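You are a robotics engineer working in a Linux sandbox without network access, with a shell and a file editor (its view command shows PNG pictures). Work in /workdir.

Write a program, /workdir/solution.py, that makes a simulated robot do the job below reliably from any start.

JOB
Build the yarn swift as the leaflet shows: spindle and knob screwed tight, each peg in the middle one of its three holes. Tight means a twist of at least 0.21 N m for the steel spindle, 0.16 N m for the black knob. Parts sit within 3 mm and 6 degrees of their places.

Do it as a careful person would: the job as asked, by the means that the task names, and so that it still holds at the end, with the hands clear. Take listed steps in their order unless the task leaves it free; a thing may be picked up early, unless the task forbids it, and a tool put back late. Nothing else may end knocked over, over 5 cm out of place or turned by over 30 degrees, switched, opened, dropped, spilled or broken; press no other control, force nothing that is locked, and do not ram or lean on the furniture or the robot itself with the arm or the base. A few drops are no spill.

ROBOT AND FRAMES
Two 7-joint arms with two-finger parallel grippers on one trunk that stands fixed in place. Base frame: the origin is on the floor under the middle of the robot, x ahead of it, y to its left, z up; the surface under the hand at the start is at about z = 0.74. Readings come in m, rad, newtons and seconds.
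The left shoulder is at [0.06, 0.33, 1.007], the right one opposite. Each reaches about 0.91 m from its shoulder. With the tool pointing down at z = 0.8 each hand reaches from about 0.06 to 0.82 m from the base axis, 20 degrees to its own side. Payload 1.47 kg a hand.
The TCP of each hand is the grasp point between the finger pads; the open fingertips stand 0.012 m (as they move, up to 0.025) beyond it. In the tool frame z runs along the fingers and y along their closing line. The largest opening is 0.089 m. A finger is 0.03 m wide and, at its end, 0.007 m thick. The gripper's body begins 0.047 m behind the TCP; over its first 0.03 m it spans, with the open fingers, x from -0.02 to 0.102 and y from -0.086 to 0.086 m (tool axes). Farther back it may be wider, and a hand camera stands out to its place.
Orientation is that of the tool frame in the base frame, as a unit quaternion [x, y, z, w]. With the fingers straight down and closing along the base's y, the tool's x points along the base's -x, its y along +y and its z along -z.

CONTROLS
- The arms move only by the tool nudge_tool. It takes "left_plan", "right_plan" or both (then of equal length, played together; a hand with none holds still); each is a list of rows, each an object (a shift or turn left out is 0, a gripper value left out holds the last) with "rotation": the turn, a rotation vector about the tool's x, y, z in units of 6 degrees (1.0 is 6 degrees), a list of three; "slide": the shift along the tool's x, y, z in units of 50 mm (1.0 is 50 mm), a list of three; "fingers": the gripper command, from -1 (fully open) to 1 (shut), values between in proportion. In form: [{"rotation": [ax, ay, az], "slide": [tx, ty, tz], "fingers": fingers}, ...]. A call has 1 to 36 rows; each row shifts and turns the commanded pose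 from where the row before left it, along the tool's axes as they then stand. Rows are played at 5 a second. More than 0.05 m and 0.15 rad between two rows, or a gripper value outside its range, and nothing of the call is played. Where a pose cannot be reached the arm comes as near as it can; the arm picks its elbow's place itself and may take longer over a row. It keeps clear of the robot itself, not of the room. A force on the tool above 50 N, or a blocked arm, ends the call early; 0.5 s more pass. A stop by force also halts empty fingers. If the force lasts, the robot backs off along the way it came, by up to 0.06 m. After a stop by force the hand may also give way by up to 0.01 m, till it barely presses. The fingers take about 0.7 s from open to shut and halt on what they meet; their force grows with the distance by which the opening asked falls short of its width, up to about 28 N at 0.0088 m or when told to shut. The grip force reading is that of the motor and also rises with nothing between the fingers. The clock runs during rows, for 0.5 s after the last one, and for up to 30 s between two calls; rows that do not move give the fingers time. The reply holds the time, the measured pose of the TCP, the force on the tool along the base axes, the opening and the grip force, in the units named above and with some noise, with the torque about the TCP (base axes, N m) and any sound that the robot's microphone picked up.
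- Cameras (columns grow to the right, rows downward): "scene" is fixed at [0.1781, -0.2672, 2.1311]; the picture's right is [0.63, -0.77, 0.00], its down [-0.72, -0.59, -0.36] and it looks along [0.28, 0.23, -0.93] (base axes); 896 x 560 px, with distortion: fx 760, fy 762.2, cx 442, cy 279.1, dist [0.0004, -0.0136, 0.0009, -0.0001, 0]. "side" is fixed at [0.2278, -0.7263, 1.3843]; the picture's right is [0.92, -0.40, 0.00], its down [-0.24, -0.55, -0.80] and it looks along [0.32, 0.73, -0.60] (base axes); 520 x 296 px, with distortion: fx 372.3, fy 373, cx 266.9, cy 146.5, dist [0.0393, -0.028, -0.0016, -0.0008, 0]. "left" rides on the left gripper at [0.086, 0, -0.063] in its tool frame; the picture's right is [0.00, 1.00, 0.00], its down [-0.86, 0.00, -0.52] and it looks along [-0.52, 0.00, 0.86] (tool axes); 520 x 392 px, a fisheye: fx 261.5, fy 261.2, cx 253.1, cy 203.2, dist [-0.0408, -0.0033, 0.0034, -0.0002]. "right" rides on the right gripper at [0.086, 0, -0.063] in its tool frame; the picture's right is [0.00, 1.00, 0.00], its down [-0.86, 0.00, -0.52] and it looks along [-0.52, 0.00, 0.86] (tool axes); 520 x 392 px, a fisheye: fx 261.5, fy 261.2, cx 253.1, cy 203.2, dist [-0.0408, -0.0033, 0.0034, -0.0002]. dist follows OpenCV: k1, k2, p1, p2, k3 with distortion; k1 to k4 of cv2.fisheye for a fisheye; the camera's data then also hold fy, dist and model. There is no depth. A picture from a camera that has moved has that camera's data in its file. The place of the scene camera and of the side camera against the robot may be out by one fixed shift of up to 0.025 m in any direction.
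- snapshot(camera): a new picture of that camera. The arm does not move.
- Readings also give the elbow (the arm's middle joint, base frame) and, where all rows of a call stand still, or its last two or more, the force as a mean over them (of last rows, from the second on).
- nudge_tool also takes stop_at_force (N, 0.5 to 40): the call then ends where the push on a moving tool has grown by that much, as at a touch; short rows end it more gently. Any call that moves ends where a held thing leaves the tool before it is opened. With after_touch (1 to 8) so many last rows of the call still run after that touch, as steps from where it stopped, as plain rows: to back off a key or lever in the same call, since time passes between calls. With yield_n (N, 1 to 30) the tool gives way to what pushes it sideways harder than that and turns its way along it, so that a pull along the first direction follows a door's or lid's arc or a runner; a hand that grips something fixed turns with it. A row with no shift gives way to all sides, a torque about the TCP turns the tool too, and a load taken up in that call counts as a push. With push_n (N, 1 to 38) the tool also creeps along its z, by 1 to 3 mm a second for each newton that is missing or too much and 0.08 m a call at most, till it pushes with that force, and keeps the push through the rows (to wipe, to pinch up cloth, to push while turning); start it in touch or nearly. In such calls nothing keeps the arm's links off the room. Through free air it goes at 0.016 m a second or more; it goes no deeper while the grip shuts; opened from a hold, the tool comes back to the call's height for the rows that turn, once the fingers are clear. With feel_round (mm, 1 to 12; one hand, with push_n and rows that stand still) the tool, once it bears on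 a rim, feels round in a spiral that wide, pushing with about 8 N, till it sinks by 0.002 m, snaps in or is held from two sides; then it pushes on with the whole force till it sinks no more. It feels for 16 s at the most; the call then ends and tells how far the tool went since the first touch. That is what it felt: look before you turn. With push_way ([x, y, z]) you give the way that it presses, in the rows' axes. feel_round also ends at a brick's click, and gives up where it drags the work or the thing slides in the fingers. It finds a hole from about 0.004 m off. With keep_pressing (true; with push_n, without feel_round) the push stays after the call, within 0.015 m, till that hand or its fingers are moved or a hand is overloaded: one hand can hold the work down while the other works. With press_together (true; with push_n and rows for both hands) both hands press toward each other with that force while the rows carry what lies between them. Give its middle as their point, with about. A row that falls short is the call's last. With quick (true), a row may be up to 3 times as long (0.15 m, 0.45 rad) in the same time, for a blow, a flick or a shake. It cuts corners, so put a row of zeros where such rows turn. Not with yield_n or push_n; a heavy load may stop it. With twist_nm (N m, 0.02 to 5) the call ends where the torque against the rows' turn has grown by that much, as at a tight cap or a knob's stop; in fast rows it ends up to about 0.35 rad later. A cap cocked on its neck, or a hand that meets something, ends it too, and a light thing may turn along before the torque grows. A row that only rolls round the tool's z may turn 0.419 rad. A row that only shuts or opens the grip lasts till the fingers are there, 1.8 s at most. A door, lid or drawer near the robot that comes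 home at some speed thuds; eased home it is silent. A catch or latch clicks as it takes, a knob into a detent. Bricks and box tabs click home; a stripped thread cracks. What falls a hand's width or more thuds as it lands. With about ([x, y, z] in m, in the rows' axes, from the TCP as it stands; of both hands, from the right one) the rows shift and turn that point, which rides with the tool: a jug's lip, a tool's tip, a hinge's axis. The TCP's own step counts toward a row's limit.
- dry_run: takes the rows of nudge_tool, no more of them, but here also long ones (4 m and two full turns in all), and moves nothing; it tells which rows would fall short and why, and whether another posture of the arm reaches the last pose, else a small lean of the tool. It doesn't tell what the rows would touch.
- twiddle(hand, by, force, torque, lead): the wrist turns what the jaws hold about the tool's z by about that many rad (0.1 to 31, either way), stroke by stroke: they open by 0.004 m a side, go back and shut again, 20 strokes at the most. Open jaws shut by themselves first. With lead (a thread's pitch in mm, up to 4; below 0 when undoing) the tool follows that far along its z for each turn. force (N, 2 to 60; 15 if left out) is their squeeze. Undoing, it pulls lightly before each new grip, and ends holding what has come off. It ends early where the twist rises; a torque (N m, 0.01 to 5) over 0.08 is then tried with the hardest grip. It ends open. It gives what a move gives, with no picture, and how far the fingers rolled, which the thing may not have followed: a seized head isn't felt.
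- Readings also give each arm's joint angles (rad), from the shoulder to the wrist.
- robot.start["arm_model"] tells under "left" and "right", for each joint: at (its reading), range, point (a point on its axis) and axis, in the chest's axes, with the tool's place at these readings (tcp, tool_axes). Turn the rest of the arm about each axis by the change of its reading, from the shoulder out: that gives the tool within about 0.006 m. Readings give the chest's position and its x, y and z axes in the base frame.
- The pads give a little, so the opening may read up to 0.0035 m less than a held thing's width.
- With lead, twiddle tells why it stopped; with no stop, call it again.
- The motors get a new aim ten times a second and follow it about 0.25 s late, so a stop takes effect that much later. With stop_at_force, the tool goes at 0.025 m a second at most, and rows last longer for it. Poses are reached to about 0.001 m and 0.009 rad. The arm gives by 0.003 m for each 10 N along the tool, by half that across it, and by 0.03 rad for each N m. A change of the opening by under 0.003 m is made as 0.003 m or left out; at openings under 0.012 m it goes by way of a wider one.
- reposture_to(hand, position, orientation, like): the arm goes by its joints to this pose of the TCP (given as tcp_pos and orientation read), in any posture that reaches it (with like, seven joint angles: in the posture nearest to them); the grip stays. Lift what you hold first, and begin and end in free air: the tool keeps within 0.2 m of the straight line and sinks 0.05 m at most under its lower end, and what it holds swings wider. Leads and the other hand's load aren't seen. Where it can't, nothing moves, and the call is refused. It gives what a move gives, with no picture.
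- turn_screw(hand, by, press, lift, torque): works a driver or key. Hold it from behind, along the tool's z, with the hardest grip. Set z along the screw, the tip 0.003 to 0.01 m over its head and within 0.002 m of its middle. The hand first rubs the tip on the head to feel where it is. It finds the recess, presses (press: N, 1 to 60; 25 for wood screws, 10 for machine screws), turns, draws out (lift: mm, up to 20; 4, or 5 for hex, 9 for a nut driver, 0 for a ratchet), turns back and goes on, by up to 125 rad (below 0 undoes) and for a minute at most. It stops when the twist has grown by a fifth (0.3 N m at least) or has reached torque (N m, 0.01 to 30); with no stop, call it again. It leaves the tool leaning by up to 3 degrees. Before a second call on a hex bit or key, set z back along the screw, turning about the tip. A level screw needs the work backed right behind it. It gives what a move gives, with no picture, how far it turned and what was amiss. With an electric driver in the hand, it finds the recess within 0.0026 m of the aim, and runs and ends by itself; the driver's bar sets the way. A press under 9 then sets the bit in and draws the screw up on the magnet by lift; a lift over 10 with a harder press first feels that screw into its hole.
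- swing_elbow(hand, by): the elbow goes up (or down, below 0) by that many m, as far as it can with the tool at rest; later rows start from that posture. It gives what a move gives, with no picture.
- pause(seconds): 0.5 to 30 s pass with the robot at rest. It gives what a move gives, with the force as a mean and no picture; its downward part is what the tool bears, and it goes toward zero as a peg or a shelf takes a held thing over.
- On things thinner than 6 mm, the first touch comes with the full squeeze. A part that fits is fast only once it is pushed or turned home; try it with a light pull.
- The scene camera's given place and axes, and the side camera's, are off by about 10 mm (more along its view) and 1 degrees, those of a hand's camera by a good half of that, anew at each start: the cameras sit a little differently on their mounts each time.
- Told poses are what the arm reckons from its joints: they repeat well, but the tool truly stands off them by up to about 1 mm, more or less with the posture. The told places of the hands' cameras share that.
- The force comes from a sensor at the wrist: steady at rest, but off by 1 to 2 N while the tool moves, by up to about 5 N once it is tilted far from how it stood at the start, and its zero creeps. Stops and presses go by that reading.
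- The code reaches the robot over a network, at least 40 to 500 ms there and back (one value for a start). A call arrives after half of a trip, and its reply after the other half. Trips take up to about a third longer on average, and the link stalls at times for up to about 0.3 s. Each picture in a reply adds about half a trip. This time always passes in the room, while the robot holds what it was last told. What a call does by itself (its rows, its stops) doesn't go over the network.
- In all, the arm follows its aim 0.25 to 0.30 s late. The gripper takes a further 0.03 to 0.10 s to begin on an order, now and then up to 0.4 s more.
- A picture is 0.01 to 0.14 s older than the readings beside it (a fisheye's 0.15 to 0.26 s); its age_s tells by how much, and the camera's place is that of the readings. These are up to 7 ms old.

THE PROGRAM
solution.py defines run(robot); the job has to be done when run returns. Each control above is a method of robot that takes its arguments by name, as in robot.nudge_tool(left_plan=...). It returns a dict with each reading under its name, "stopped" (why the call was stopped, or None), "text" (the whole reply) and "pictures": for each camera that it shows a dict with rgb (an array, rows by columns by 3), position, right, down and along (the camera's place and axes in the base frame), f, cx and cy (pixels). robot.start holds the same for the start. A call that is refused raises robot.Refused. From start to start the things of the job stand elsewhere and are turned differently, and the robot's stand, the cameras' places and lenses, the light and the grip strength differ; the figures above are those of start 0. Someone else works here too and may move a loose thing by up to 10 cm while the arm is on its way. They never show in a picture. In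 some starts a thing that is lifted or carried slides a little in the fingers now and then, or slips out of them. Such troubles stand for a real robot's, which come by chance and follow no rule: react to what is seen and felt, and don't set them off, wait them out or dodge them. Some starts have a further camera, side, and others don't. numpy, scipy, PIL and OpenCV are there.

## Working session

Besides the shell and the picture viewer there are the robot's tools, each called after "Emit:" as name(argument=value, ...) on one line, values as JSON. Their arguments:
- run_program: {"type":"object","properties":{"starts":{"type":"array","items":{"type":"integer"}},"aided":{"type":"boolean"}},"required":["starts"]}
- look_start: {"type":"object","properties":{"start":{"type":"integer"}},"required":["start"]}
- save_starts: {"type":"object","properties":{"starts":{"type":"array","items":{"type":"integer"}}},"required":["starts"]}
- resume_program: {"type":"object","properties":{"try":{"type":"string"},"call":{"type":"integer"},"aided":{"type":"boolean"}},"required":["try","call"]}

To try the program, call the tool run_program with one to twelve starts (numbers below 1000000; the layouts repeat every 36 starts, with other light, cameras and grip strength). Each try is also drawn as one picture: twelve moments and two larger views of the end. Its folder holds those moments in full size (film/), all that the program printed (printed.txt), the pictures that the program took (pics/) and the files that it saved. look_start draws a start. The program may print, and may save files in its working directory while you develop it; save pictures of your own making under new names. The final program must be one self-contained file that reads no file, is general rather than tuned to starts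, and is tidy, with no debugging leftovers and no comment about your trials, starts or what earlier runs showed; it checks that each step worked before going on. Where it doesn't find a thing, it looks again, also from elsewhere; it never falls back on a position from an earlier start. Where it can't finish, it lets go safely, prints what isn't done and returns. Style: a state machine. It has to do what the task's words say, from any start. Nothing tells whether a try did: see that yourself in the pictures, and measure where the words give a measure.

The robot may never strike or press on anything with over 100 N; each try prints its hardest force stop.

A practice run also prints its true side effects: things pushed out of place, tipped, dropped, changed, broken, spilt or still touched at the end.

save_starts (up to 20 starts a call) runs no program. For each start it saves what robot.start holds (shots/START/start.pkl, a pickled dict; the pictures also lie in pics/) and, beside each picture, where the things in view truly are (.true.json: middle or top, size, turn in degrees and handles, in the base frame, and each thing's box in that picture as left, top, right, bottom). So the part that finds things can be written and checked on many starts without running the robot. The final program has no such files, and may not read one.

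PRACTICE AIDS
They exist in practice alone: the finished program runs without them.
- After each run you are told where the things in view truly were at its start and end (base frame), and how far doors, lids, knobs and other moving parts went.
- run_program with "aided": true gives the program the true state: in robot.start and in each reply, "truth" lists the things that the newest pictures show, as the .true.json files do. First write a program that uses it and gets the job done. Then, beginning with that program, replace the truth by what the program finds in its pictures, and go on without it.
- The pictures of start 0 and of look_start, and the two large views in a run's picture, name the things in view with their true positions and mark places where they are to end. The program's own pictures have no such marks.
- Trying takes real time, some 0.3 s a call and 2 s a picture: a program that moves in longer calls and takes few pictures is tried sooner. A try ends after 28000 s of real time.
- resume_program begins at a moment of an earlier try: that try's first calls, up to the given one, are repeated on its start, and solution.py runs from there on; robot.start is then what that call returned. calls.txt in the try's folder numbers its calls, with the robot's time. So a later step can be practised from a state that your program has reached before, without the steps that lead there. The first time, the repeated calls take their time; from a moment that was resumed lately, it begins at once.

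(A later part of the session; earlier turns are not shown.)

```bash
cd /workdir; cat src/f_skills.py
```

```text
# ---------------------------------------------------------------------------------------------
# Skills
# ---------------------------------------------------------------------------------------------

# Camera places, headings and tilts for the left hand; the right hand's are their mirror images.
SURVEY = (((0.68, 0.30, 1.11), 180, -22), ((0.55, 0.14, 1.07), -90, -15),
          ((0.55, 0.06, 1.07), 90, -15), ((0.50, 0.22, 1.05), 25, -10))
PARK = np.array([0.38, 0.44, 1.03])
TOUCH = 3.0
PEG_PUSH = 9.0
SAG = 0.2 * MM
PECKS = np.array([(-0.3, 0), (-1.2, 0), (0.8, 0), (-0.3, 1), (-0.3, -1), (-2.1, 0), (1.7, 0),
                  (-1.2, 1), (-1.2, -1), (0.8, 1), (0.8, -1)]) * 1.2 * MM
PALM = 47 * MM
STROKE_END = 150 * DEG
TIGHTENING_STROKE = 0.8
SNUG, AMPLE_TWIST, HARDEST_TWIST = 0.13, 0.235, 0.36
GIVE = 0.3 * MM
PRESSES = ((12, 0.6 * MM), (22, 0.6 * MM), (32, 2.5 * MM), (38, 0.0))
ROTOR = ("beech arm", "walnut arm", "peg 1", "peg 2", "peg 3", "peg 4")


@dataclass
class Load:
    """A part in a hand. The body's pose is in the tool frame; hanging: the upward force read as it hangs free."""
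    body: Body
    grip: Grip
    hanging: float = 0.0


class Hands:
    """Moves, looks, grips and releases, and keeps the scene up to date."""

    def __init__(self, robot):
        self.rig, self.scene = Rig(robot), Scene()
        self.loads, self.anchors, self.parked = {}, {}, set()
        self.openings = dict.fromkeys(HANDS, WIDEST)
        self.attempt, self.failures = None, Counter()

    def carried(self):
        return {hand: load.body.at(self.rig.pose(hand) @ load.body.pose) for hand, load in self.loads.items()}

    def planner(self, hand=None, targets=(), extra=()):
        """A planner for one hand, which minds the other, or for either. targets: loose parts or step names."""
        bodies = self.scene.bodies(but=targets) + list(extra)
        if hand and OTHER[hand] not in self.parked:
            bodies += [self.rig.gripper(OTHER[hand])] + [body for owner, body in self.carried().items() if owner != hand]
        built = self.scene.swift.bodies() if self.scene.swift else {}
        targets = [built.get(target, target) for target in targets if target in built or isinstance(target, Body)]
        return Planner(self.rig.arms, np.vstack([self.scene.clutter] + [body.skin() for body in bodies]), targets, self.failures)

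    def outline_points(self, hand, opening=0.0):
        points = gripper(max(self.rig.opening(hand), opening)).skin
        return np.vstack([points, self.loads[hand].body.skin()]) if hand in self.loads else points

    def travel(self, hand, goal, opening=None, rest=0):
        """Goes over everything to the goal, and sets the fingers on the way."""
        rig, start = self.rig, self.rig.pose(hand)
        low = hand in self.loads and not self.scene.missing(list(self.carried().values()))
        floor = TABLE + (0.04 if low else 0.12) * (norm((goal - start)[:2, 3]) > 0.06)
        rows = rig.rows(hand, self.planner(hand).route(hand, start, goal, self.outline_points(hand, opening or 0.0), floor))
        if opening is not None:
            rows.insert(len(rows) // 2, {**STILL, **fingers_row(opening)})
            self.openings[hand] = opening
        self.parked.discard(hand)
        rig.play(hand, rows + [STILL] * rest)
        if not rig.is_at(hand, goal, 6 * MM, 3 * DEG):
            note("travel fell short", hand, (goal - rig.pose(hand))[:3, 3] * 1000, rig.readings[f"{hand}_joint angles"])  #DEV
            here, there = (rig.arms[hand].drawn_in(moved(tool, max(PARK[2] - tool[2, 3], 0) * UP)) for tool in (rig.pose(hand), goal))
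            rig.move(hand, here)
            rig.reposture(hand, there)
            rig.move(hand, goal, rest=3)
            if not rig.is_at(hand, goal, 6 * MM, 3 * DEG):
                raise Mishap(f"the {hand} hand did not get to its goal")

    def parking(self, hand):
        return self.rig.arms[hand].upright(PARK * [1, SIDE[hand], 1])

    def park(self, hand):
        if hand not in self.parked:
            self.travel(hand, self.parking(hand))
            if self.rig.has_drifted(hand):
                self.rig.reposture(hand, self.parking(hand))
            self.parked.add(hand)

    def survey(self):
        """Views of the whole table from both hands, which start and end empty and parked."""
        rig, views = self.rig, []
        for hand in HANDS:
            rig.set_fingers(hand, WIDEST)
            self.parked.discard(hand)
            for place, heading, tilt in SURVEY:
                tool = pointing_down(SIDE[hand] * heading * DEG, tilt * DEG)
                rig.reposture(hand, moved(tool, np.array(place) * [1, SIDE[hand], 1] - apply(tool, rig.mounts[hand][:3, 3])))
                rig.call("pause", seconds=0.5)
                views.append(rig.look(hand))
            rig.reposture(hand, self.parking(hand))
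            self.parked.add(hand)
        return views

    def look_at(self, place, count):
        """Views of a place from different sides. A hand with a load looks past it, so as not to carry it far."""
        views, hands, opening = [], list(self.loads) or HANDS, None if self.loads else WIDEST
        for _ in range(count):
            headings = [attitude_of(view.tool)[0] for view in views]
            hand, tool = self.planner().viewpoint(place, hands, self.outline_points(hands[0], opening or 0.0), headings)
            self.park(OTHER[hand])
            self.travel(hand, tool, opening, rest=3)
            views.append(self.rig.look(hand, self.carried().values()))
        return views

    def sight_part(self, body, view):
        """Refits a loose part, or the block that it stands in, and gives the part's pose."""
        scene = self.scene
        seen = scene.fixtures["block"] if body in scene.socketed else body
        match = fit(seen, [view], scene.bodies(), LYING, reaches=(5, 4, 3, 3) if seen.kind == "spindle" else (8, 5, 3, 3))
        truth_note(self.rig, match.body)  #DEV
        note("sight", seen.kind, (match.body.place - seen.place) * 1000, match.share, match.count)  #DEV
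        if not match:
            scene.remove(seen)
            raise Mishap(f"the {seen.kind} is not where it was")
        scene.move(seen, match.body.pose)
        return body.pose

    def sight_swift(self, views):
        swift = self.scene.swift
        before = swift.centre  #DEV
        swift.lost = not swift.locate(views, self.scene.around_swift() + list(self.carried().values()))
        note("swift", (swift.centre - before) * 1000, np.degrees(list(swift.yaws.values())))  #DEV
        if swift.lost:
            raise Mishap("the swift is not where it was")

    def fit_slid(self, hand, views):
        """The best fit of the part in the hand, from wherever it may have slid or tipped between the pads."""
        tool, load = views[0].grippers[HANDS.index(hand)].pose, self.loads[hand].body
        down = unit(tool[2, 1] * tool[:3, 1] - UP)
        axes = np.c_[np.cross(tool[:3, 1], down), tool[:3, 1], down]
        spread = (0.3, 0.2, 4, 0.2, 3, 0.2) if len(views) == 1 else (4, 0.5, 4, 0.5, 4, 0.5)
        guesses = [load.at(moved(tool @ turn(y=tip * DEG), drop * MM * down) @ load.pose)
                   for drop in (0, 4, 8, 13, 18) for tip in ((0, -6, 6, -14, 14) if load.shape.radius > 0.03 else (0,))]
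        return max((fit(guess, views, self.scene.bodies(), spread, axes, (6, 4, 3, 3)) for guess in guesses),
                   key=lambda slid: slid.merit - 0.5 * norm(rotation_between(tool @ load.pose, slid.body.pose)))

    def sight_load(self, hand, views, may_have_slid=True):
        """Refits the part in the hand to a view from that hand, or to one from each. Gives the match."""
        tool, load = views[0].grippers[HANDS.index(hand)].pose, self.loads[hand].body
        spread = (0.8, 0.2, 0.1, 0.2, 0.4, 0.2) if len(views) == 1 else (1, 0.4, 1, 0.4, 1.5, 0.4)
        match = fit(load.at(tool @ load.pose), views, self.scene.bodies(), spread, tool[:3, :3], (5, 4, 3, 3))
        if may_have_slid and match.share < 0.9:
            slid = self.fit_slid(hand, views)
            note("slid?", match.share, match.count, match.shown, slid.share, slid.count, slid.shown)  #DEV
            if slid and slid.share > match.share + 1.2 / np.sqrt(slid.shown):
                match = slid
        held = load.at(tool @ load.pose)  #DEV
        truth_note(self.rig, match.body)  #DEV
        note("load", len(views), (match.body.middle - held.middle) @ tool[:3, :3] * 1000, np.degrees(rotation_between(held.pose, match.body.pose)), match.share, match.count)  #DEV
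        if match:
            load.pose = inverse(tool) @ match.body.pose
        return match

    def shut(self, hand, width):
        self.rig.set_fingers(hand, 0.0)
        note("grip", self.rig.opening(hand) * 1000, self.rig.readings[f"{hand}_grip_force"], self.rig.force(hand))  #DEV
        self.check_grip(hand, width)

    def check_grip(self, hand, width):
        if not -4.5 * MM < self.rig.opening(hand) - width < 2.5 * MM:
            raise Mishap("the fingers did not close on the part")

    def reach(self, stance, part_pose, sight):
        """Looks from above and goes down around a part. sight(view) gives the part's pose; so does this."""
        rig, hand, tool = self.rig, stance.hand, stance.tool(part_pose)
        self.attempt = hand, stance.grip
        hover = max(HOVER, self.planner(hand).bare.rise(apply(tool, gripper(stance.opening).skin)) + 0.016)
        self.travel(hand, rig.arms[hand].drawn_in(moved(tool, hover * UP)), stance.opening, rest=3)
        part_pose = sight(rig.look(hand))
        tool = stance.tool(part_pose)
        above = rig.arms[hand].drawn_in(moved(tool, hover * UP))
        if rig.play(hand, rig.rows(hand, [above] + straight(above, tool, 5 * MM)) + [STILL] * 2, stop_at_force=4):
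            raise Mishap("the hand touched something on its way down")
        if not rig.is_at(hand, tool, 0.8 * MM, 1 * DEG):
            rig.move(hand, tool, rest=2)
        if not rig.is_at(hand, tool, 3 * MM, 3 * DEG):
            raise Mishap(f"the {hand} hand did not get down to the part")
        return part_pose

    def release(self, hand, opening=None, way=0.06 * UP):
        """Opens, unless told otherwise as wide as the hand came, and draws back."""
        rig = self.rig
        self.loads.pop(hand, None)
        self.anchors.pop(hand, None)
        path = straight(rig.pose(hand), moved(rig.pose(hand), way), 0.015)
        rig.play(hand, [fingers_row(opening or self.openings[hand])] + rig.rows(hand, path) + [STILL] * 3)

    def back_off(self, hand):
        """Rises clear of the work. Only a part that comes along freely stays in the hand."""
        rig = self.rig
        if hand in self.loads and rig.opening(hand) > self.loads[hand].grip.width - 4.5 * MM:
            rise = self.planner(hand).bare.rise(apply(rig.pose(hand), self.outline_points(hand)), 2)
            if not rig.move(hand, moved(rig.pose(hand), max(rise + 0.01, 0.0) * UP), 4 * MM, stop_at_force=6):
                return
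        self.release(hand)

    def take_up(self, stance, body, part_pose):
        """Notes a part as held; the fingers have centred it."""
        x, _, z = (inverse(self.rig.pose(stance.hand)) @ stance.tool(part_pose))[:3, 3]
        self.loads[stance.hand] = Load(body.at(shift(x, 0, z) @ inverse(stance.grip.tool)), stance.grip)

    def pick(self, body, stance):
        hand = stance.hand
        self.park(OTHER[hand])
        part_pose = self.reach(stance, body.pose, lambda view: self.sight_part(body, view))
        self.scene.remove(body)
        self.shut(hand, stance.grip.width)
        self.take_up(stance, body, part_pose)
        self.rig.move(hand, moved(self.rig.pose(hand), 0.03 * UP), 0.008)

    def hand_over(self, transfer):
        rig, giver, receiver = self.rig, transfer.take.hand, transfer.receiver
        self.travel(giver, transfer.meeting @ inverse(self.loads[giver].body.pose))
        self.travel(receiver.hand, receiver.tool(transfer.meeting) @ shift(z=-STANDOFF), receiver.opening, rest=3)
        self.sight_load(giver, [rig.look(hand) for hand in HANDS])
        held = self.carried()[giver]
        tool = receiver.tool(held.pose)
        standoff = tool @ shift(z=-STANDOFF)
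        path = straight(rig.pose(receiver.hand), standoff, 5 * MM) + straight(standoff, tool, 5 * MM)
        try:
            if rig.play(receiver.hand, rig.rows(receiver.hand, path) + [STILL] * 2, stop_at_force=4):
                raise Mishap("the hand touched the part that it was to take over")
            rig.move_exactly(receiver.hand, tool)
            self.shut(receiver.hand, receiver.grip.width)
        except Mishap:
            self.release(receiver.hand, way=(standoff - rig.pose(receiver.hand))[:3, 3])
            raise
        self.take_up(receiver, held, held.pose)
        self.release(giver, self.loads[giver].grip.width + 0.016, -STANDOFF * rig.pose(giver)[:3, 2])
        self.sight_load(receiver.hand, [rig.look(hand) for hand in HANDS])
        self.park(giver)

    def steady(self):
        """Takes a hand that holds the swift back to its pose; it gives way at each touch of the other."""
        for hand, anchor in self.anchors.items():
            if not self.rig.is_at(hand, anchor, 0.7 * MM, 1 * DEG):
                self.rig.move(hand, anchor, 2 * MM, rest=1)

    def lower(self, hand, goal, rim=0.0, force=TOUCH):
        """Sinks until the load bears, slowly past a rim so high over the goal. Gives how high it stops."""
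        self.steady()
        heights = [(self.rig.pose(hand) - goal)[2, 3]]
        while heights[-1] > -(4 + 0.65 * force) * MM:
            near = min(abs(heights[-1] - rim), abs(heights[-1])) < 8 * MM
            heights.append(heights[-1] - (1.5 if near else 5) * MM)
        self.rig.play(hand, self.rig.rows(hand, [moved(goal, height * UP) for height in heights]), stop_at_force=force)
        return (self.rig.pose(hand) - goal)[2, 3]

    def put_down(self, stance, part_pose):
        """Sets the load on the table; gives it as it lies there."""
        hand, goal = stance.hand, part_pose @ stance.variant
        load = self.loads[hand]
        self.travel(hand, moved(goal @ inverse(load.body.pose), 0.045 * UP), rest=3)
        self.sight_load(hand, [self.rig.look(hand)])
        tool = goal @ inverse(load.body.pose)
        self.rig.move(hand, moved(tool, 0.04 * UP))
        gap = self.lower(hand, tool)
        note("put", gap * 1000)  #DEV
        if not -5.5 * MM < gap < 9 * MM:
            self.scene.avoid(load.body.at(goal))
            raise Mishap(f"the {load.body.kind} does not come to rest on the table there")
        self.release(hand, stance.opening)
        return load.body.at(part_pose @ stance.variant)

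    def aim(self, step, view):
        """The step's seat, by the part that takes it as this view shows it."""
        self.sight_swift([view])
        swift, others = self.scene.swift, self.scene.bodies(but=[step.on]) + list(self.carried().values())
        base = swift.bodies()[step.on]
        match = fit(base, [view], others, (0.8, 0.8, 0, 0, 0, 0.5 if step.on in BARS else 0), reaches=(3, 3, 3))
        truth_note(self.rig, match.body)  #DEV
        note("aim", step.on, (match.body.place - base.place) * 1000, match.share, match.count)  #DEV
        return (match.body.pose @ inverse(base.pose) if match else np.eye(4)) @ swift.seat(step)

    def line_up(self, hand, step, variant):
        """Looks at the load and at what takes it. Gives the view and the load's pose at home."""
        rig, load = self.rig, self.loads[hand]
        aside = shift(y=0.04 if step.kind in ARMS else 0.0)
        lookout = self.scene.swift.seat(step) @ variant @ aside @ inverse(load.body.pose)
        self.travel(hand, moved(lookout, (step.entry - step.home + 0.025) * UP), rest=3)
        load.hanging, view = rig.force(hand)[2], rig.look(hand)
        if self.sight_load(hand, [view]).refuted:
            raise Mishap(f"the {step.kind} is askew in the fingers")
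        return view, self.aim(step, view) @ variant

    def peck(self, hand, goal, rim, force, aside, afresh):
        """Sinks the load toward its goal from just over a rim. Gives how high it stops."""
        rig, tool = self.rig, goal @ inverse(self.loads[hand].body.pose)
        tool = moved(tool, tool[:3, :2] @ aside * [1, 1, 0])
        if afresh:
            rig.move(hand, moved(tool, (rim + 18 * MM) * UP))
            rig.move_exactly(hand, moved(tool, (rim + 7 * MM) * UP))
        else:
            rig.move(hand, moved(rig.pose(hand), 4 * MM * UP))
        gap = self.lower(hand, tool, rim, force)
        note("gap", gap * 1000, rig.force(hand))  #DEV
        if gap < -5 * MM:
            raise Mishap("it meets nothing at its place")
        return gap

    def gauge(self, hand, view, early):
        """Corrects the load by a touch on a rim that came so much too early. Gives the correction."""
        if not 1.5 * MM < abs(early) < 9 * MM:
            return 0.0
        load = self.loads[hand].body
        load.pose = moved(load.pose, -early * view.tool[2, :3])
        note("gauge", early * 1000)  #DEV
        self.sight_load(hand, [view], may_have_slid=False)
        return early

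    def let_in(self, hand, step, variant):
        """Lowers the load into or over what takes it; where it meets a rim, it tries again a little aside.

        A peg first feels the arm beside its hole, since it goes in only a little way.
        """
        view, seat = self.line_up(hand, step, variant)
        is_peg, free_way = step.kind == "peg", step.entry - step.home - step.drive
        goal, rim = (seat, step.drive) if is_peg else (moved(seat, step.drive * UP), free_way)
        force = PEG_PUSH if is_peg else TOUCH
        slack = 9 * MM if step.kind in ("spacer", "ring", "beech arm") else 3.5 * MM
        beside = moved(goal, 11 * MM * self.scene.swift.seat(step)[:3, 0])
        gap = self.peck(hand, beside if is_peg else goal, rim, force, PECKS[0], True)
        if gap < slack and not is_peg:
            return
        correction = self.gauge(hand, view, gap + SAG * force - rim)
        gap -= correction
        afresh = is_peg or bool(correction)
        slack = gap - 1.7 * MM if is_peg else slack
        for k, aside in enumerate(PECKS[0 if afresh else 1:]):
            gap = self.peck(hand, goal, gap, force, aside, afresh and k == 0)
            if gap < slack:
                return
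        raise Mishap("it does not go home")

    def press(self, hand, seat):
        """Takes a peg that stands in its hole by the neck and pushes it home with the palm. Gives the gap that is left.

        The other hand bears down on the arm's far end in step, so that the arm stays level.
        """
        rig, arm, holder = self.rig, self.rig.arms[hand], OTHER[hand]
        home = arm.upright(seat[:3, 3] + (2 * SHAPES["peg"].middle[2] - PALM) * UP, arm.twist(rig.pose(hand)))

        def feel(expected):
            over = moved(home, (expected + 8 * MM) * UP)
            rig.play(hand, [fingers_row(0.026)] + rig.rows(hand, straight(rig.pose(hand), over, 5 * MM)))
            return self.lower(hand, home, expected)

        gap = feel(0.012)
        note("touch", gap * 1000)  #DEV
        for force, good in PRESSES:
            rig.set_fingers(hand, 0.0)
            rig.shift_both({hand: home[:3, 3] - force * GIVE * UP, holder: self.anchors[holder][:3, 3] - 0.6 * force * GIVE * UP},
                           1.5 * MM, stop_at_force=40)
            note("press", force, (rig.pose(hand) - home)[:3, 3] * 1000, (rig.pose(holder) - self.anchors[holder])[2, 3] * 1000, rig.force(hand), rig.force(holder))  #DEV
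            pressed = (rig.pose(hand) - home)[2, 3] + 1.3 * MM
            gap = min(feel(pressed), pressed)
            note("touch", gap * 1000)  #DEV
            if gap < good:
                break
        return gap

    def has_caught(self, hand, load):
        """Tries a screw with a light pull."""
        rig, start = self.rig, self.rig.pose(hand)
        caught = (rig.move(hand, moved(start, 8 * MM * UP), 0.7 * MM, rest=2, stop_at_force=1.8)
                  or rig.force(hand)[2] < load.hanging - 1.0)
        note("pull", caught, (rig.pose(hand) - start)[2, 3] * 1000, rig.force(hand)[2] - load.hanging)  #DEV
        if caught:
            rig.move(hand, moved(start, 1 * MM * UP), 1.5 * MM)
        return caught

    def screw_in(self, hand, step):
        """Runs the load down its thread, stroke by stroke, until it bears."""
        rig, arm, swift = self.rig, self.rig.arms[hand], self.scene.swift
        held, load, gap = self.carried()[hand], self.loads.pop(hand), swift.fitted[step]
        start = held.pose @ load.grip.tool
        needed, turned = gap / PITCH * 2 * np.pi + 1.0, arm.twist(start) + STROKE_END
        seated = self.turn_about(hand, held.place, -turned, ROW_TURN, push_n=3, twist_nm=SNUG)
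        for stroke in itertools.count():
            note("stroke", turned, (rig.pose(hand) - start)[:3, 3] * 1000, rig.force(hand), rig.readings[f"{hand}_moment"][2], seated)  #DEV
            if stroke == 1 and not self.has_caught(hand, load):
                del swift.fitted[step]
                self.loads[hand] = Load(held.at(inverse(load.grip.tool)), load.grip)
                raise Mishap("its thread has not caught")
            if stroke >= 1 and (seated or turned > needed - 0.5):
                swift.add(step)
                return
            swift.add(step, max(1 - turned / needed, 0) * gap)
            regrip = arm.upright(start[:3, 3] + (swift.fitted[step] - gap) * UP, arm.twist(rig.pose(hand)))
            rig.play(hand, [fingers_row(load.grip.width + 0.012)] + rig.rows(hand, straight(rig.pose(hand), regrip, 5 * MM))
                     + rig.roll_rows(arm.twist(regrip) - STROKE_END) + [STILL, fingers_row(0.0)])
            self.check_grip(hand, load.grip.width)
            angle = min(arm.twist(rig.pose(hand)) + STROKE_END, max(needed - turned, 0.5))
            seated = rig.play(hand, rig.roll_rows(angle), push_n=3, twist_nm=SNUG)
            turned += angle

    def reach_swift(self, stance, name):
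        """Goes down around a fitted part, and gives its pose."""
        def sight(view):
            self.sight_swift([view])
            return self.scene.swift.bodies()[name].pose

        return self.reach(stance, self.scene.swift.bodies()[name].pose, sight)

    def hold_swift(self, stance, name):
        self.reach_swift(stance, name)
        self.shut(stance.hand, stance.grip.width)
        self.anchors[stance.hand] = self.rig.pose(stance.hand)

    def tighten(self, stance, step):
        """Turns a screw on, stroke by stroke, until two strokes end with a twist to spare. Gives the lesser of the best two."""
        rig, hand, twists = self.rig, stance.hand, [0.0, 0.0]
        self.reach_swift(stance, step.name)
        centre, start = self.scene.swift.centre, rig.pose(hand)
        zero = rig.torque(hand, centre)
        for _ in range(16):
            self.shut(hand, stance.grip.width)
            if self.turn_about(hand, centre, -TIGHTENING_STROKE, 0.04, twist_nm=HARDEST_TWIST):
                twists.append(0.8 * HARDEST_TWIST)
            else:
                twists.append(rig.torque(hand, centre) - zero)
            note("torque", twists[-1], zero, np.degrees(norm(rotation_between(start, rig.pose(hand)))), yaw_note(rig, hand))  #DEV
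            if sorted(twists)[-2] > AMPLE_TWIST:
                break
            rig.play(hand, [fingers_row(stance.opening)] + rig.rows(hand, straight(rig.pose(hand), start, 5 * MM)) + [STILL])
        self.release(hand)
        return sorted(twists)[-2]

    def turn_about(self, hand, centre, angle, step, **options):
        """Turns the tool about the upright line through centre, at the height of the TCP."""
        tool, count = self.rig.pose(hand), int(abs(angle) / step) + 1
        about = apply(inverse(tool), np.r_[centre[:2], tool[2, 3]])
        rows = [{"rotation": (UP @ tool[:3, :3] * angle / count / (6 * DEG)).tolist()}] * count
        return self.rig.play(hand, rows, about=about.tolist(), **options)
```

```bash
cd /workdir; ls runs | sed 's/.*start//' | sort -n | uniq -c | awk '{printf "%s(%s) ",$2,$1}'; echo; cat dev/devtail.py
```

```text
0(11) 1(3) 2(4) 3(14) 4(1) 5(3) 6(1) 7(2) 8(3) 9(1) 10(1) 11(2) 12(1) 13(1) 14(2) 15(1) 16(1) 17(1) 20(4) 21(1) 22(1) 25(1) 31(1) 33(1) 34(3) 


# ---- development wrapper (never in the final program) ----
import pickle, time, traceback, base64, zlib
DEV = {"log": [], "marks": [], "notes": [], "resume": None, "quiet": False, "hook": None}


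def _fmt(v):
    if isinstance(v, (float, np.floating)): return "%.2f" % v
    if isinstance(v, np.ndarray): return "[" + " ".join("%.1f" % a if abs(a) >= 1 or a == 0 else "%.2f" % a for a in v.ravel()) + "]"
    return str(v)


def note(*a):
    DEV["notes"].append("   %d " % len(DEV["log"]) + " ".join(map(_fmt, a)))
    if DEV.get("echo"): print(DEV["notes"][-1])


def truth_note(rig, body):
    """how far the estimate is from the truth (aided runs)"""
    if not DEV["log"]: return
    T = [t for t in DEV["log"][-1][2].get("truth", []) if "centre" in t and body.kind in t["name"] and (body.kind != "peg" or "block" not in t["name"])]
    if T:
        t = min(T, key=lambda t: norm(body.middle - t["centre"])); d = (body.middle - t["centre"]) * 1000
        if norm(d) > 1.6: note("  ERR", body.kind, d, "tilt", t["tilt"], np.degrees(lean(body.pose)))


def yaw_note(rig, hand):
    if "truth" not in rig.readings: return ""
    T = rig.robot.snapshot(camera=hand)["truth"]
    return " ".join("%s=%.0f" % (t["name"].split()[-1][:4], t["yaw"]) for t in T if any(k in t["name"] for k in ("spindle", "knob", "walnut foot")))


def _freeze(b):
    return pickle.dumps(_plain({k: v for k, v in vars(b).items() if k != "rig"} | {"mounts": b.rig.mounts}, {}))


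def _plain(o, memo):
    if isinstance(o, Shape): return ("@shape", next(k for k, s in SHAPES.items() if s is o))
    if isinstance(o, Step): return ("@step", o.name)
    if isinstance(o, Enum): return ("@state", o.name)
    if isinstance(o, Counter): return ("@counter", [(_plain(k, memo), v) for k, v in o.items()])
    if isinstance(o, dict): return ("@dict", [(_plain(k, memo), _plain(v, memo)) for k, v in o.items()])
    if isinstance(o, (list, set, tuple)): return ("@" + type(o).__name__, [_plain(v, memo) for v in o])
    if type(o).__name__ == "View": return None
    if hasattr(o, "__dict__"):
        if id(o) in memo: return ("@ref", memo[id(o)])
        memo[id(o)] = n = len(memo)
        return ("@obj", type(o).__name__, n, _plain(vars(o), memo))
    return o


def _thaw(o, memo):
    if not isinstance(o, tuple): return o
    t = o[0]
    if t == "@shape": return SHAPES[o[1]]
    if t == "@step": return STEP[o[1]]
    if t == "@state": return State[o[1]]
    if t == "@counter": return Counter({_thaw(k, memo): v for k, v in o[1]})
    if t == "@dict": return {_thaw(k, memo): _thaw(v, memo) for k, v in o[1]}
    if t == "@ref": return memo[o[1]]
    if t == "@obj":
        c = globals()[o[1]]
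        x = memo[o[2]] = Scene() if c is Scene else object.__new__(c)
        vars(x).update(_thaw(o[3], memo)); return x
    return {"@list": list, "@set": set, "@tuple": tuple}[t](_thaw(v, memo) for v in o[1])


def mark(b, state):
    DEV["marks"].append((len(DEV["log"]), state.name, _freeze(b)))
    if state is not State.NEXT_STEP:
        DEV["notes"].append("%d t=%.0f %s %s" % (len(DEV["log"]), b.rig.readings.get("time_s", 0), state.name, b.step.name))
        if DEV.get("echo"): print(DEV["notes"][-1])
    if DEV["hook"]: DEV["hook"](b, state)


def restore(robot, blob):
    b = Builder(robot); d = _thaw(pickle.loads(blob), {})
    b.rig.mounts = d.pop("mounts"); vars(b).update(d); return b


class Logger:
    def __init__(s, robot, start): s.robot, s.start, s.Refused = robot, start, robot.Refused
    def __getattr__(s, name):
        def f(**k):
            try: r = getattr(s.robot, name)(**k)
            except s.Refused as e:
                DEV["log"].append((name, k, str(e))); note("REFUSED", name, e); raise
            DEV["log"].append((name, k, r))
            for line in r["text"].split("\n"):
                if any(w in line for w in ("heard", "out of reach", "left the tool", "blocked", "fell short", "kept clear")): note("!!", line[:200])
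            return r
        return f


def run(robot):
    t0 = time.time(); start = robot.start
    if DEV["resume"]:
        first, state, blob = pickle.loads(zlib.decompress(base64.b64decode(DEV["resume"])))
        start = {**first, **{k: v for k, v in start.items() if k != "pictures"}}
    try:
        lg = Logger(robot, start)
        if DEV["resume"]:
            lg.start = {**start, **lg.pause(seconds=0.5), "pictures": first["pictures"]}
            b = restore(lg, blob)
            DEV.get("main", lambda b, s: b.run(s))(b, State[state])
        else: Builder(lg).run()
    except Exception:
        print(traceback.format_exc()[-700:])
    finally:
        print("calls", len(DEV["log"]), "real %.0f" % (time.time() - t0))
        open("notes.txt", "w").write("\n".join(DEV["notes"]) + "\n")
        pickle.dump((start, DEV["log"], DEV["marks"]), open("log.pkl", "wb"))
```

```bash
cd /workdir; cat src/d_plan.py src/c_arms.py
```

```text
# ---------------------------------------------------------------------------------------------
# Ways to hold the parts
# ---------------------------------------------------------------------------------------------

ARMS, FEET = ("beech arm", "walnut arm"), ("beech foot", "walnut foot")
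BARS = ARMS + FEET


@dataclass(eq=False)
class Grip:
    """The tool's pose in a part's frame. mounts: whether the part can be fitted while held so."""
    tool: np.ndarray
    width: float
    cost: float
    mounts: bool


def pinch(width, point, tilt=0, aside=0, depth=0, frame=np.eye(4), cost=0.0, mounts=False):
    """A grip (mm, degrees) with a point of the part depth behind the fingertips and aside from their middle."""
    tool = frame @ moved(pointing_down(0, tilt * DEG), np.array(point) * MM)
    return Grip(tool @ shift(-aside * MM, 0, depth * MM - fingertip(width * MM)), width * MM, cost, mounts)


def bar_grips(shape, places, tilts, rolls=(0,)):
    """Grips across a bar's +x half, tilted along it and rolled about it.

    places: distances from its middle, below zero with the camera outside, and their costs.
    """
    grips = []
    for (place, cost), tilt, roll in itertools.product(places, tilts, rolls):
        slant = abs(wrap(roll, 90))
        width, height = np.ptp(shape.corners, axis=0)[[2, 1] if round(roll / 90) % 2 else [1, 2]] / MM
        low = 2.5 + 15 * abs(np.sin(tilt * DEG)) + (width / 2 + 13) * np.sin(slant * DEG) - height / 2
        frame = shift(*shape.middle) @ turn(z=np.pi * (place < 0)) @ turn(x=roll * DEG)
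        grips.append(pinch(width + slant / 8, (place, 0, low), tilt, frame=frame, mounts=roll == 0,
                           cost=cost + abs(tilt) / 40 + slant / 2))
    return grips


def drum_grips(width, height, mounts):
    """Grips across a round part from all slants, firm ones and ones that keep clear of the table."""
    return [pinch(width, (0, 0, height), tilt, aside, depth, mounts=mounts,
                  cost=cost + abs(np.sin(tilt * DEG)) + abs(aside) / 15)
            for tilt in range(-180, 180, 12) for aside in (-9, 0, 9) for depth, cost in ((0.5, 3.5), (2.5, 1.4), (6, 0.5))]


BAR_PLACES = ((42, 0), (-42, 0.8), (70, 2.5), (-70, 3.3))
LEANING_GRIPS = {kind: bar_grips(SHAPES[kind], BAR_PLACES, (0, 15, -15), (9, -9, 16, -16)) for kind in BARS}
GRIPS = {kind: bar_grips(SHAPES[kind], BAR_PLACES, (0, 15, -15, 30), (0, 90, -90, 180)) for kind in BARS}
GRIPS.update({
    "spacer": [pinch(27, (0, 0, 12), mounts=True)] + drum_grips(27, 16, True),
    "ring": [pinch(26.5, (0, 0, 1.5), mounts=True)] + drum_grips(26.5, 4.5, True),
    "knob": [pinch(30, (0, 0, 6), mounts=True)] + drum_grips(30, 13, False),
    "spindle": [pinch(8, (0, 0, 75), mounts=True), pinch(8, (0, 0, 84), cost=1.5, mounts=True),
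                *(pinch(29.5, (0, 0, 29), side * tilt, 0, 6, cost=abs(tilt - 90) / 40)
                  for side in (-1, 1) for tilt in (70, 90, 110)),
                *(pinch(16, (0, 0, radius), 0, aside, frame=shift(z=29 * MM) @ turn(x=np.pi / 2), cost=radius / 4 + abs(aside) / 12)
                  for radius in (7, 9) for aside in (-8, 0, 8)),
                *(pinch(8, (0, 0, place), side * 98, 0, depth, cost=1 + abs(place - 35) / 30)
                  for side in (-1, 1) for place, depth in ((3, 10), (58, 6), (68, 5), (80, 4), (95, 3)))],
    "peg": [pinch(14, (0, 0, 35), mounts=True), pinch(14, (0, 0, 44), cost=2.0, mounts=True),
            *(pinch(14, (0, 0, place), side * (90 + tilt), 0, depth, cost=place / 30 + abs(tilt) / 15)
              for side in (-1, 1) for place in (20, 50, 75)
              for tilt, depth in ((0, 4), (20, 1), (-20, 1), (35, -3), (-35, -3)))],
})
FOOT_HOLDS = bar_grips(SHAPES["beech foot"], ((84, 0),), (-25, -33, -41, -50)) + \
    bar_grips(SHAPES["beech foot"], ((-84, 0.3),), (20, 33))
ARM_HOLDS = bar_grips(SHAPES["beech arm"], ((147, 0),), (0, -15, -30)) + \
    bar_grips(SHAPES["beech arm"], ((-147, 0.3),), (0, 15, 30))
COLLAR_HOLDS = [pinch(29.5, (0, 0, 28), -40, -8, 1.5), pinch(29.5, (0, 0, 28), -33, -8, 1.5, cost=0.5)]


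@lru_cache(maxsize=None)
def symmetries(kind, step=15):
    """The turns, in a part's frame, that leave it looking the same."""
    if kind in BARS:
        return [np.eye(4), turn(z=np.pi)]
    middle = SHAPES[kind].middle
    flips = [np.eye(4), shift(*middle) @ turn(y=np.pi) @ shift(*-middle)][:2 if kind in ("spacer", "ring") else 1]
    return [flip @ turn(z=angle * DEG) for flip in flips for angle in range(0, 360, step)]


# ---------------------------------------------------------------------------------------------
# Planning
# ---------------------------------------------------------------------------------------------

HOVER = 55 * MM
STANDOFF = 65 * MM


class Relief:
    """A height map of what stands on the table. The hands come to everything from straight above."""

    ORIGIN, SIZE = np.array([-0.1, -0.8]), np.array([650, 800])
    CROWDING = ((0, 8.0), (1, 4.0), (2, 2.0), (3, 1.0), (5, 0.3), (7, 0.0))

    def __init__(self, points):
        heights = np.full(self.SIZE, TABLE, np.float32)
        np.maximum.at(heights, self.cells(points), points[:, 2])
        self.maps = {0: cv2.morphologyEx(heights, cv2.MORPH_CLOSE, np.ones((5, 5)))}

    def cells(self, points):
        cells = np.clip(np.rint((points[..., :2] - self.ORIGIN) / CELL).astype(int), 0, self.SIZE - 1)
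        return cells[..., 0], cells[..., 1]

    def widened(self, margin):
        if margin not in self.maps:
            self.maps[margin] = cv2.dilate(self.maps[0], cv2.getStructuringElement(cv2.MORPH_ELLIPSE, (2 * margin + 1,) * 2))
        return self.maps[margin]

    def rise(self, points, margin=12):
        """How far the points must rise to be over everything within margin cells of them."""
        return (self.widened(margin)[self.cells(points)] - points[:, 2]).max()

    def crowding(self, tool, opening):
        """A cost for how close the gripper comes to things beside it; infinity if it touches."""
        skin = gripper(opening).skin
        points = apply(tool, skin)
        points[:, 2] -= 4 * MM * ramp(fingertip(opening) - skin[:, 2], 0.01, 0.04)
        cells, crowding = self.cells(points), np.inf
        for margin, cost in self.CROWDING:
            if (self.widened(margin)[cells] > points[:, 2] - 0.5 * MM).any():
                break
            crowding = cost
        return crowding

    def distances(self):
        """How far each cell is from the nearest thing."""
        return cv2.distanceTransform((self.maps[0] < TABLE + 2 * MM).astype(np.uint8), cv2.DIST_L2, 5) * CELL


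@dataclass
class Stance:
    """A hand at a part that is turned by variant, and how wide the hand opens there."""
    cost: float
    hand: str
    grip: Grip
    variant: np.ndarray
    opening: float

    def tool(self, part_pose):
        return part_pose @ self.variant @ self.grip.tool


@dataclass
class Transfer:
    """How a part is taken and set down. With a meeting it changes hands there, in the receiver's stance."""
    cost: float
    take: Stance
    give: Stance
    meeting: np.ndarray = None
    receiver: Stance = None


def cheapest(options):
    return min((option for option in options if option), key=lambda option: option.cost, default=None)


@lru_cache(maxsize=None)
def shared_grips(kind, first, second):
    """The turns of the second grip at which a hand can take the part over from one with the first."""
    def gap(relative, openings, backs):
        points = apply(relative, gripper(openings[1]).skin)
        return min(gripper(openings[0]).distance(points + back).min() for back in backs)

    variants, ways = [], (0, 0.5 * STANDOFF, STANDOFF)
    for variant in symmetries(kind, 45):
        relative = inverse(first.tool) @ variant @ second.tool
        if (gap(relative, (first.width, second.width + 0.024), [-way * relative[:3, 2] for way in ways]) > 5 * MM
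                and gap(relative, (first.width + 0.016, second.width), [way * UP for way in ways]) > 5 * MM):
            variants.append(variant)
    return variants


class Planner:
    """Chooses stances among the things on the table.

    The targets are about to be gripped. failures: how often each hand and grip has led to a mishap.
    """

    def __init__(self, arms, obstacles, targets, failures):
        self.arms, self.failures = arms, failures
        self.bare = Relief(obstacles)
        self.full = Relief(np.vstack([obstacles] + [body.skin() for body in targets])) if targets else self.bare

    def stance(self, hand, grip, part_pose, variants, taking=True, rise=HOVER, sequel=lambda tool: [], penalty=lambda tool: 0):
        """The best stance with this grip, or None. sequel: the poses that the hand goes on to; penalty: a further cost."""
        arm, relief, best = self.arms[hand], self.full if taking else self.bare, None
        tools = [part_pose @ variant @ grip.tool for variant in variants]
        doubt = 3 * max(self.failures[hand, grip] - 1, 0)
        strains = [doubt + max(arm.strain(each) + penalty(each) for each in [tool, *sequel(tool)]) for tool in tools]
        for k in np.argsort(strains):
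            limit, later = best.cost if best else np.inf, sequel(tools[k])
            if strains[k] >= limit:
                break
            shut = max(self.bare.crowding(tool, grip.width) for tool in [tools[k], *later])
            if strains[k] + shut >= limit:
                continue
            crowding, opening = min((relief.crowding(tools[k], grip.width + play) + abs(play - 0.022) * 10, grip.width + play)
                                    for play in (0.030, 0.022, 0.016, 0.012, 0.008))
            cost = strains[k] + max(shut, crowding)
            if cost < limit and arm.reaches(tools[k], moved(tools[k], rise * UP), *later[-1:]):
                best = Stance(cost, hand, grip, variants[k], opening)
        return best

    def hold(self, hands, grips, part_pose, variants, **options):
        """The best stance of any of the hands with any of the grips, or None."""
        stances = [self.stance(hand, grip, part_pose, variants, **options) for hand in hands for grip in grips]
        return min(filter(None, stances), key=lambda stance: stance.cost + stance.grip.cost, default=None)

    def carry(self, body, grips, goal, variants, hands=HANDS, **options):
        """The best way to take the part to the goal in one hand, or None."""
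        best = None
        for grip, hand in itertools.product(sorted(grips, key=lambda grip: grip.cost), hands):
            if best and grip.cost + 2.0 >= best.cost:
                break
            take = self.stance(hand, grip, body.pose, symmetries(body.kind))
            if give := take and self.stance(hand, grip, goal, variants, False, **options):
                best = cheapest([best, Transfer(grip.cost + take.cost + give.cost, take, give)])
        return best

    def hand_over(self, body, grips, goal, variants, hands=HANDS, **options):
        """The best way to take the part in one hand and bring it to the goal in the other, or None."""
        takes = [self.stance(OTHER[hand], grip, body.pose, symmetries(body.kind)) for hand in hands for grip in GRIPS[body.kind]]
        gives = [self.stance(hand, grip, goal, variants, False, **options) for hand in hands for grip in grips]
        pairs = [Transfer(take.cost + take.grip.cost + give.cost + give.grip.cost, take, give)
                 for take, give in itertools.product(filter(None, takes), filter(None, gives)) if take.hand != give.hand]
        for pair in sorted(pairs, key=lambda pair: pair.cost):
            for variant, meeting in self.meetings(body, pair):
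                pair.meeting, pair.receiver = meeting, Stance(0.0, pair.give.hand, pair.give.grip, variant, pair.give.grip.width + 0.024)
                return pair
        return None

    def meetings(self, body, pair):
        """Poses in the air at which both hands can hold the part, with the turn of the receiver's grip.

        Crossed closing lines come first, since each pair of pads then squares the part for the other.
        """
        giver, receiver, options = self.arms[pair.take.hand], self.arms[pair.give.hand], []
        first = pair.take.grip.tool
        for variant in shared_grips(body.kind, pair.take.grip, pair.give.grip):
            second = variant @ pair.give.grip.tool
            across, down = unit((first - second)[:3, 2]), (first + second)[:3, 2]
            downs = [unit(down)] if norm(down) > 0.3 else [unit(np.cross(across, side * first[:3, 1])) for side in (-1, 1)]
            for down, heading, x, y in itertools.product(downs, (60, 90, 120), (0.42, 0.52), (-0.1, 0.0, 0.1)):
                upright = pose(np.array([across, np.cross(across, down), -down]))
                meeting = shift(x, y, TABLE + 0.15) @ turn(z=-giver.side * heading * DEG) @ upright @ shift(*-body.shape.middle)
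                strain = giver.strain(meeting @ first) + receiver.strain(meeting @ second)
                options.append((strain + abs(y) + 5 * abs(first[:3, 1] @ second[:3, 1]), variant, meeting))
        for cost, variant, meeting in sorted(options, key=lambda option: option[0]):
            tools = [meeting @ first, meeting @ variant @ pair.give.grip.tool]
            if np.isfinite(cost):
                points = np.vstack([body.at(meeting).skin()] + [apply(tool, gripper(0.06).skin) for tool in tools])
                lift = (max(self.bare.rise(points), TABLE + 0.04 - points[:, 2].min()) + 0.025) * UP
                if all(arm.reaches(moved(tool, lift), moved(tool, lift) @ shift(z=-STANDOFF))
                       for arm, tool in zip((giver, receiver), tools)):
                    yield variant, moved(meeting, lift)

    def free_spots(self, body, attitude, area, site, keep_out, for_both):
        """Poses in which the part can lie on a clear spot away from the site, the best first."""
        distances, spots = self.bare.distances(), []
        places = np.mgrid[area[0, 0]:area[1, 0]:0.015, area[0, 1]:area[1, 1]:0.015, TABLE:TABLE + 0.5].reshape(3, -1).T
        near, far = np.sort([norm((places - arm.pivots[0])[:, :2]) for arm in self.arms.values()], 0)
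        costs = norm(places - body.middle) + 4 * np.maximum((far if for_both else near) - 0.62, 0) + 4 * np.maximum(0.3 - near, 0)
        for angle in np.arange(0, 360, 15) * DEG:
            lying = turn(z=angle) @ resting(body.kind, attitude)
            skin = apply(lying, body.shape.skin)[:, :2]
            points = places[:, None, :2] + np.unique(np.rint(skin / 0.012), axis=0) * 0.012
            room = np.minimum(distances[self.bare.cells(points)], norm(points - site[:2]) - keep_out + 0.03).min(1)
            inside = ((points > area[0]) & (points < area[1])).all((1, 2))
            merit = np.where(inside & (room > 0.025), costs + 8 * np.maximum(0.05 - room, 0), np.inf)
            spots.append((merit.min(), moved(lying, places[merit.argmin()])))
        spots.sort(key=lambda spot: spot[0])
        turns = symmetries(body.kind, 90) if len(body.shape.drums) and abs(attitude[2, 2]) < 0.99 else [np.eye(4)]
        return [spot @ each for merit, spot in spots if np.isfinite(merit) and merit < spots[0][0] + 0.12 for each in turns]

    def viewpoint(self, place, hands, points, avoid):
        """A hand and a pose for it that looks down at the place aslant, from a heading unlike those to avoid.

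        The points ride on the tool and stay clear of everything.
        """
        options = []
        for hand, heading, tilt in itertools.product(hands, np.arange(0, 360, 20) * DEG, np.array([-15, 0, 15]) * DEG):
            tool = pointing_down(heading, tilt)
            tool = moved(tool, place + [0, 0, 0.01] - apply(tool, [-0.03, 0, 0.13]))
            tool = moved(tool, max(self.bare.rise(apply(tool, points)) + 0.03, 0) * UP)
            alike = sum(abs(wrap(heading - other)) < 90 * DEG for other in avoid)
            options.append((self.arms[hand].strain(tool) + 3 * alike + 10 * tool[2, 3] + (tilt < 0), hand, tool))
        for _, hand, tool in sorted(options, key=lambda option: option[0]):
            if self.arms[hand].reaches(tool):
                return hand, tool
        raise Mishap("no hand can look at that place")

    def route(self, hand, start, goal, points, floor):
        """Poses a row apart that take the points, which ride on the tool, over everything on the way."""
        arm = self.arms[hand]
        ends = [np.r_[tool[:3, 3], arm.twist(tool), attitude_of(tool)[1]] for tool in (start, goal)]
        change = ends[1] - ends[0]
        turning = abs(change[3] + arm.azimuth(goal[:3, 3]) - arm.azimuth(start[:3, 3]))
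        count = int(max(norm(change[:3]) / 0.035, np.hypot(turning, norm(change[4:])) / 0.125)) + 1
        tools = [moved(turn(*v[4:]) @ pose(arm.upright(v[:3], v[3])[:3, :3]), v[:3]) for v in np.linspace(*ends, count + 1)]
        heights = []
        for tool in tools:
            placed = apply(tool, points)
            heights.append(tool[2, 3] + max(self.bare.rise(placed) + 0.015, floor - placed[:, 2].min(), 0))
        heights = np.minimum(np.maximum.accumulate(heights), np.maximum.accumulate(heights[::-1])[::-1])
        heights = cv2.dilate(heights, np.ones(3)).ravel()
        corners = [start, *(arm.drawn_in(moved(tool, (height - tool[2, 3]) * UP)) for tool, height in zip(tools, heights)), goal]
        return [step for a, b in zip(corners, corners[1:]) if not np.allclose(a, b, atol=0.3 * MM)
                for step in straight(a, b, 0.045)]


# ---------------------------------------------------------------------------------------------
# The arms
# ---------------------------------------------------------------------------------------------

ROW_SHIFT, ROW_TURN, ROW_ROLL = 0.05, 0.14, 0.41
WRIST, WRIST_CRANK, ARM_LENGTH = np.array([0, 0, -0.247]), 0.076, 0.645
STILL = {"slide": [0.0, 0.0, 0.0]}


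class Mishap(Exception):
    """A step did not go as planned. place: where to look for the trouble, if not under the hands."""

    def __init__(self, text, place=None):
        super().__init__(text)
        self.place = place


def attitude_of(tool):
    """The tool's heading, and the rotation vector that swings it away from pointing straight down."""
    swing = unit(np.cross(-UP, tool[:3, 2])) * np.arccos(np.clip(-tool[2, 2], -1, 1))
    return bearing(-(turn(*-swing) @ tool)[:3, 0]), swing


class Arm:
    """One arm's kinematics. Its twist is the last joint's share of the tool's heading."""

    def __init__(self, start, hand):
        model = start["arm_model"][hand]
        chest = pose(np.array(start["chest axes"]).T, start["chest position"])
        self.side = SIDE[hand]
        self.zero, self.limits = np.array(model["at"]), np.array(model["range"])
        self.pivots = apply(chest, model["point"])
        self.axes = unit(np.array(model["axis"]) @ chest[:3, :3].T)
        self.home = chest @ pose(np.array(model["tool_axes"]).T, model["tcp"])

    def azimuth(self, place):
        return bearing(place - self.pivots[0])

    def twist(self, tool):
        return wrap(attitude_of(tool)[0] - self.azimuth(tool[:3, 3]) - np.pi)

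    def upright(self, place, twist=0.0):
        """The pose at this place that points straight down."""
        return moved(pointing_down(self.azimuth(place) + np.pi + twist), place)

    def strain(self, tool):
        """A cost for how awkward the pose is."""
        tilt = np.pi - lean(tool)
        if tilt > 95 * DEG or self.side * tool[1, 3] < -0.22 or (twist := abs(self.twist(tool))) > 155 * DEG:
            return np.inf
        wrist = norm((apply(tool, WRIST) - self.pivots[0])[:2])
        return (twist / (100 * DEG)) ** 4 + (tilt / (45 * DEG)) ** 2 + 2 * wrist + 40 * max(wrist - 0.66, 0)

    def drawn_in(self, tool):
        """The pose, brought toward the shoulder if the arm is too short for it."""
        way = apply(tool, WRIST) - self.pivots[0]
        excess = np.hypot(norm(np.cross(way, tool[:3, 2])) - WRIST_CRANK, way @ tool[:3, 2]) - ARM_LENGTH
        return moved(tool, -1.1 * max(excess, 0) * unit(way * [1, 1, 0]))

    def span(self, tool):
        """Points on the way from the shoulder to the wrist, seen from above."""
        return np.linspace(self.pivots[0], apply(tool, WRIST), 24)[:, :2]

    def forward(self, angles):
        """The tool's pose, and each joint's pivot and axis."""
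        chain, pivots, axes = np.eye(4), [], []
        for pivot, axis, angle in zip(self.pivots, self.axes, angles - self.zero):
            pivots.append(apply(chain, pivot))
            axes.append(chain[:3, :3] @ axis)
            step = turn(*axis * angle)
            step[:3, 3] = pivot - step[:3, :3] @ pivot
            chain = chain @ step
        return chain @ self.home, np.array(pivots), np.array(axes)

    def solve(self, goal):
        """Joint angles with the elbow up that reach the pose with room to spare, or None."""
        angles = np.array([-self.side * self.azimuth(goal[:3, 3]), 0.3, 0, 1.6, 0, 1.2, self.side * self.twist(goal)])
        low, high = self.limits[:, 0] + [0.1, 0.1, 0.1, 0.4, 0.1, 0.1, 0.2], self.limits[:, 1] - 0.2
        for _ in range(30):
            tool, pivots, axes = self.forward(angles)
            error = np.r_[(goal - tool)[:3, 3], 0.3 * cv2.Rodrigues(goal[:3, :3] @ tool[:3, :3].T)[0].ravel()]
            if norm(error) < 1 * MM:
                return angles
            slopes = np.vstack([np.cross(axes, tool[:3, 3] - pivots).T, 0.3 * axes.T])
            step = slopes.T @ np.linalg.solve(slopes @ slopes.T + 4e-4 * np.eye(6), error)
            angles = np.clip(angles + step * min(1, 0.4 / np.abs(step).max()), low, high)
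        return None

    def reaches(self, *poses):
        return all(np.isfinite(self.strain(tool)) and self.solve(tool) is not None for tool in poses)


def straight(start, goal, step):
    """Poses on the straight way to the goal, a row apart."""
    way, rotation = (goal - start)[:3, 3], rotation_between(start, goal)
    count = int(max(norm(way) / step, norm(rotation) / ROW_TURN)) + 1
    return [moved(start @ turn(*rotation * k / count), way * k / count) for k in range(1, count + 1)]


def arc(start, centre, angle, step=ROW_TURN):
    """Poses that turn about the upright line through centre, a row apart."""
    count = int(abs(angle) / step) + 1
    return [turned_about(start, centre, angle * k / count) for k in range(1, count + 1)]


def fingers_row(opening):
    return {"fingers": float(np.clip(1 - 2 * opening / WIDEST, -1, 1))}


class Rig:
    """The robot's controls in terms of poses, and its latest readings."""

    def __init__(self, robot):
        self.robot, self.readings = robot, robot.start
        self.arms = {hand: Arm(robot.start, hand) for hand in HANDS}
        self.mounts = {hand: told_mount(robot.start["pictures"][hand], self.pose(hand)) for hand in HANDS}

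    def pose(self, hand):
        return pose(Rotation.from_quat(self.readings[f"{hand}_orientation"]).as_matrix(), self.readings[f"{hand}_tcp_pos"])

    def opening(self, hand):
        return self.readings[f"{hand}_gripper_width"]

    def force(self, hand):
        return np.array(self.readings[f"{hand}_contact_force"])

    def torque(self, hand, centre):
        """The torque on the tool about the upright line through centre."""
        return self.readings[f"{hand}_moment"][2] + np.cross(self.pose(hand)[:3, 3] - centre, self.force(hand))[2]

    def has_drifted(self, hand):
        """Whether the arm's posture is far from the usual one for its pose."""
        usual = self.arms[hand].solve(self.pose(hand))
        return usual is not None and np.abs(usual - self.readings[f"{hand}_joint angles"]).max() > 0.8

    def gripper(self, hand):
        return Body("gripper", gripper(self.opening(hand)), self.pose(hand))

    def call(self, control, **arguments):
        """Runs a control. True if it stopped at the force or torque that was asked for."""
        try:
            self.readings = getattr(self.robot, control)(**arguments)
        except self.robot.Refused as refusal:
            raise Mishap(f"{control} was refused: {refusal}") from refusal
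        stopped = self.readings["stopped"]
        if stopped and "asked" not in stopped:
            raise Mishap(stopped)
        return bool(stopped)

    def play(self, hand, rows, **options):
        return any(self.call("nudge_tool", **{f"{hand}_plan": rows[first:first + 36]}, **options)
                   for first in range(0, len(rows), 36))

    def rows(self, hand, path):
        """The rows that take the tool through the poses, one for each unless it is too far."""
        start = self.pose(hand)
        path = [step for a, b in itertools.pairwise([start] + path) for step in straight(a, b, 0.048)]
        return [{"slide": ((inverse(a) @ b)[:3, 3] / ROW_SHIFT).tolist(),
                 "rotation": (rotation_between(a, b) / (6 * DEG)).tolist()}
                for a, b in itertools.pairwise([start] + path)]

    def move(self, hand, goal, step=0.03, rest=0, **options):
        """Goes straight to the goal and rests there for so many rows."""
        return self.play(hand, self.rows(hand, straight(self.pose(hand), goal, step)) + [STILL] * rest, **options)

    def shift_both(self, places, step, **options):
        """Shifts both hands together, each to its place."""
        ways = {hand: places[hand] - self.pose(hand)[:3, 3] for hand in HANDS}
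        shares = np.linspace(0, 1, int(max(map(norm, ways.values())) / step) + 2)[1:]
        return self.call("nudge_tool", **options, **{
            f"{hand}_plan": self.rows(hand, [moved(self.pose(hand), share * way) for share in shares]) + [STILL] * 2
            for hand, way in ways.items()})

    def is_at(self, hand, goal, distance, angle):
        now = self.pose(hand)
        return norm((goal - now)[:3, 3]) < distance and norm(rotation_between(now, goal)) < angle

    def move_exactly(self, hand, goal):
        for _ in range(3):
            self.move(hand, goal, 0.02, rest=2)
            if self.is_at(hand, goal, 0.45 * MM, 0.4 * DEG):
                break

    def reposture(self, hand, goal):
        angles = self.arms[hand].solve(goal)
        if angles is None:
            raise Mishap(f"the {hand} arm cannot reach its goal")
        self.call("reposture_to", hand=hand, position=goal[:3, 3].tolist(), like=angles.tolist(),
                  orientation=Rotation.from_matrix(goal[:3, :3]).as_quat().tolist())

    def set_fingers(self, hand, opening):
        self.play(hand, [fingers_row(opening)])

    def roll_rows(self, angle):
        count = int(abs(angle) / ROW_ROLL) + 1
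        return [{"rotation": [0.0, 0.0, float(angle / count / (6 * DEG))]}] * count

    def look(self, hand, covers=()):
        """A view from a hand that has come to rest. covers: what else is in the picture and to be left out."""
        picture = self.robot.snapshot(camera=hand)["pictures"][hand]
        return View(picture, hand, self.mounts[hand], [*map(self.gripper, HANDS), *covers])
```

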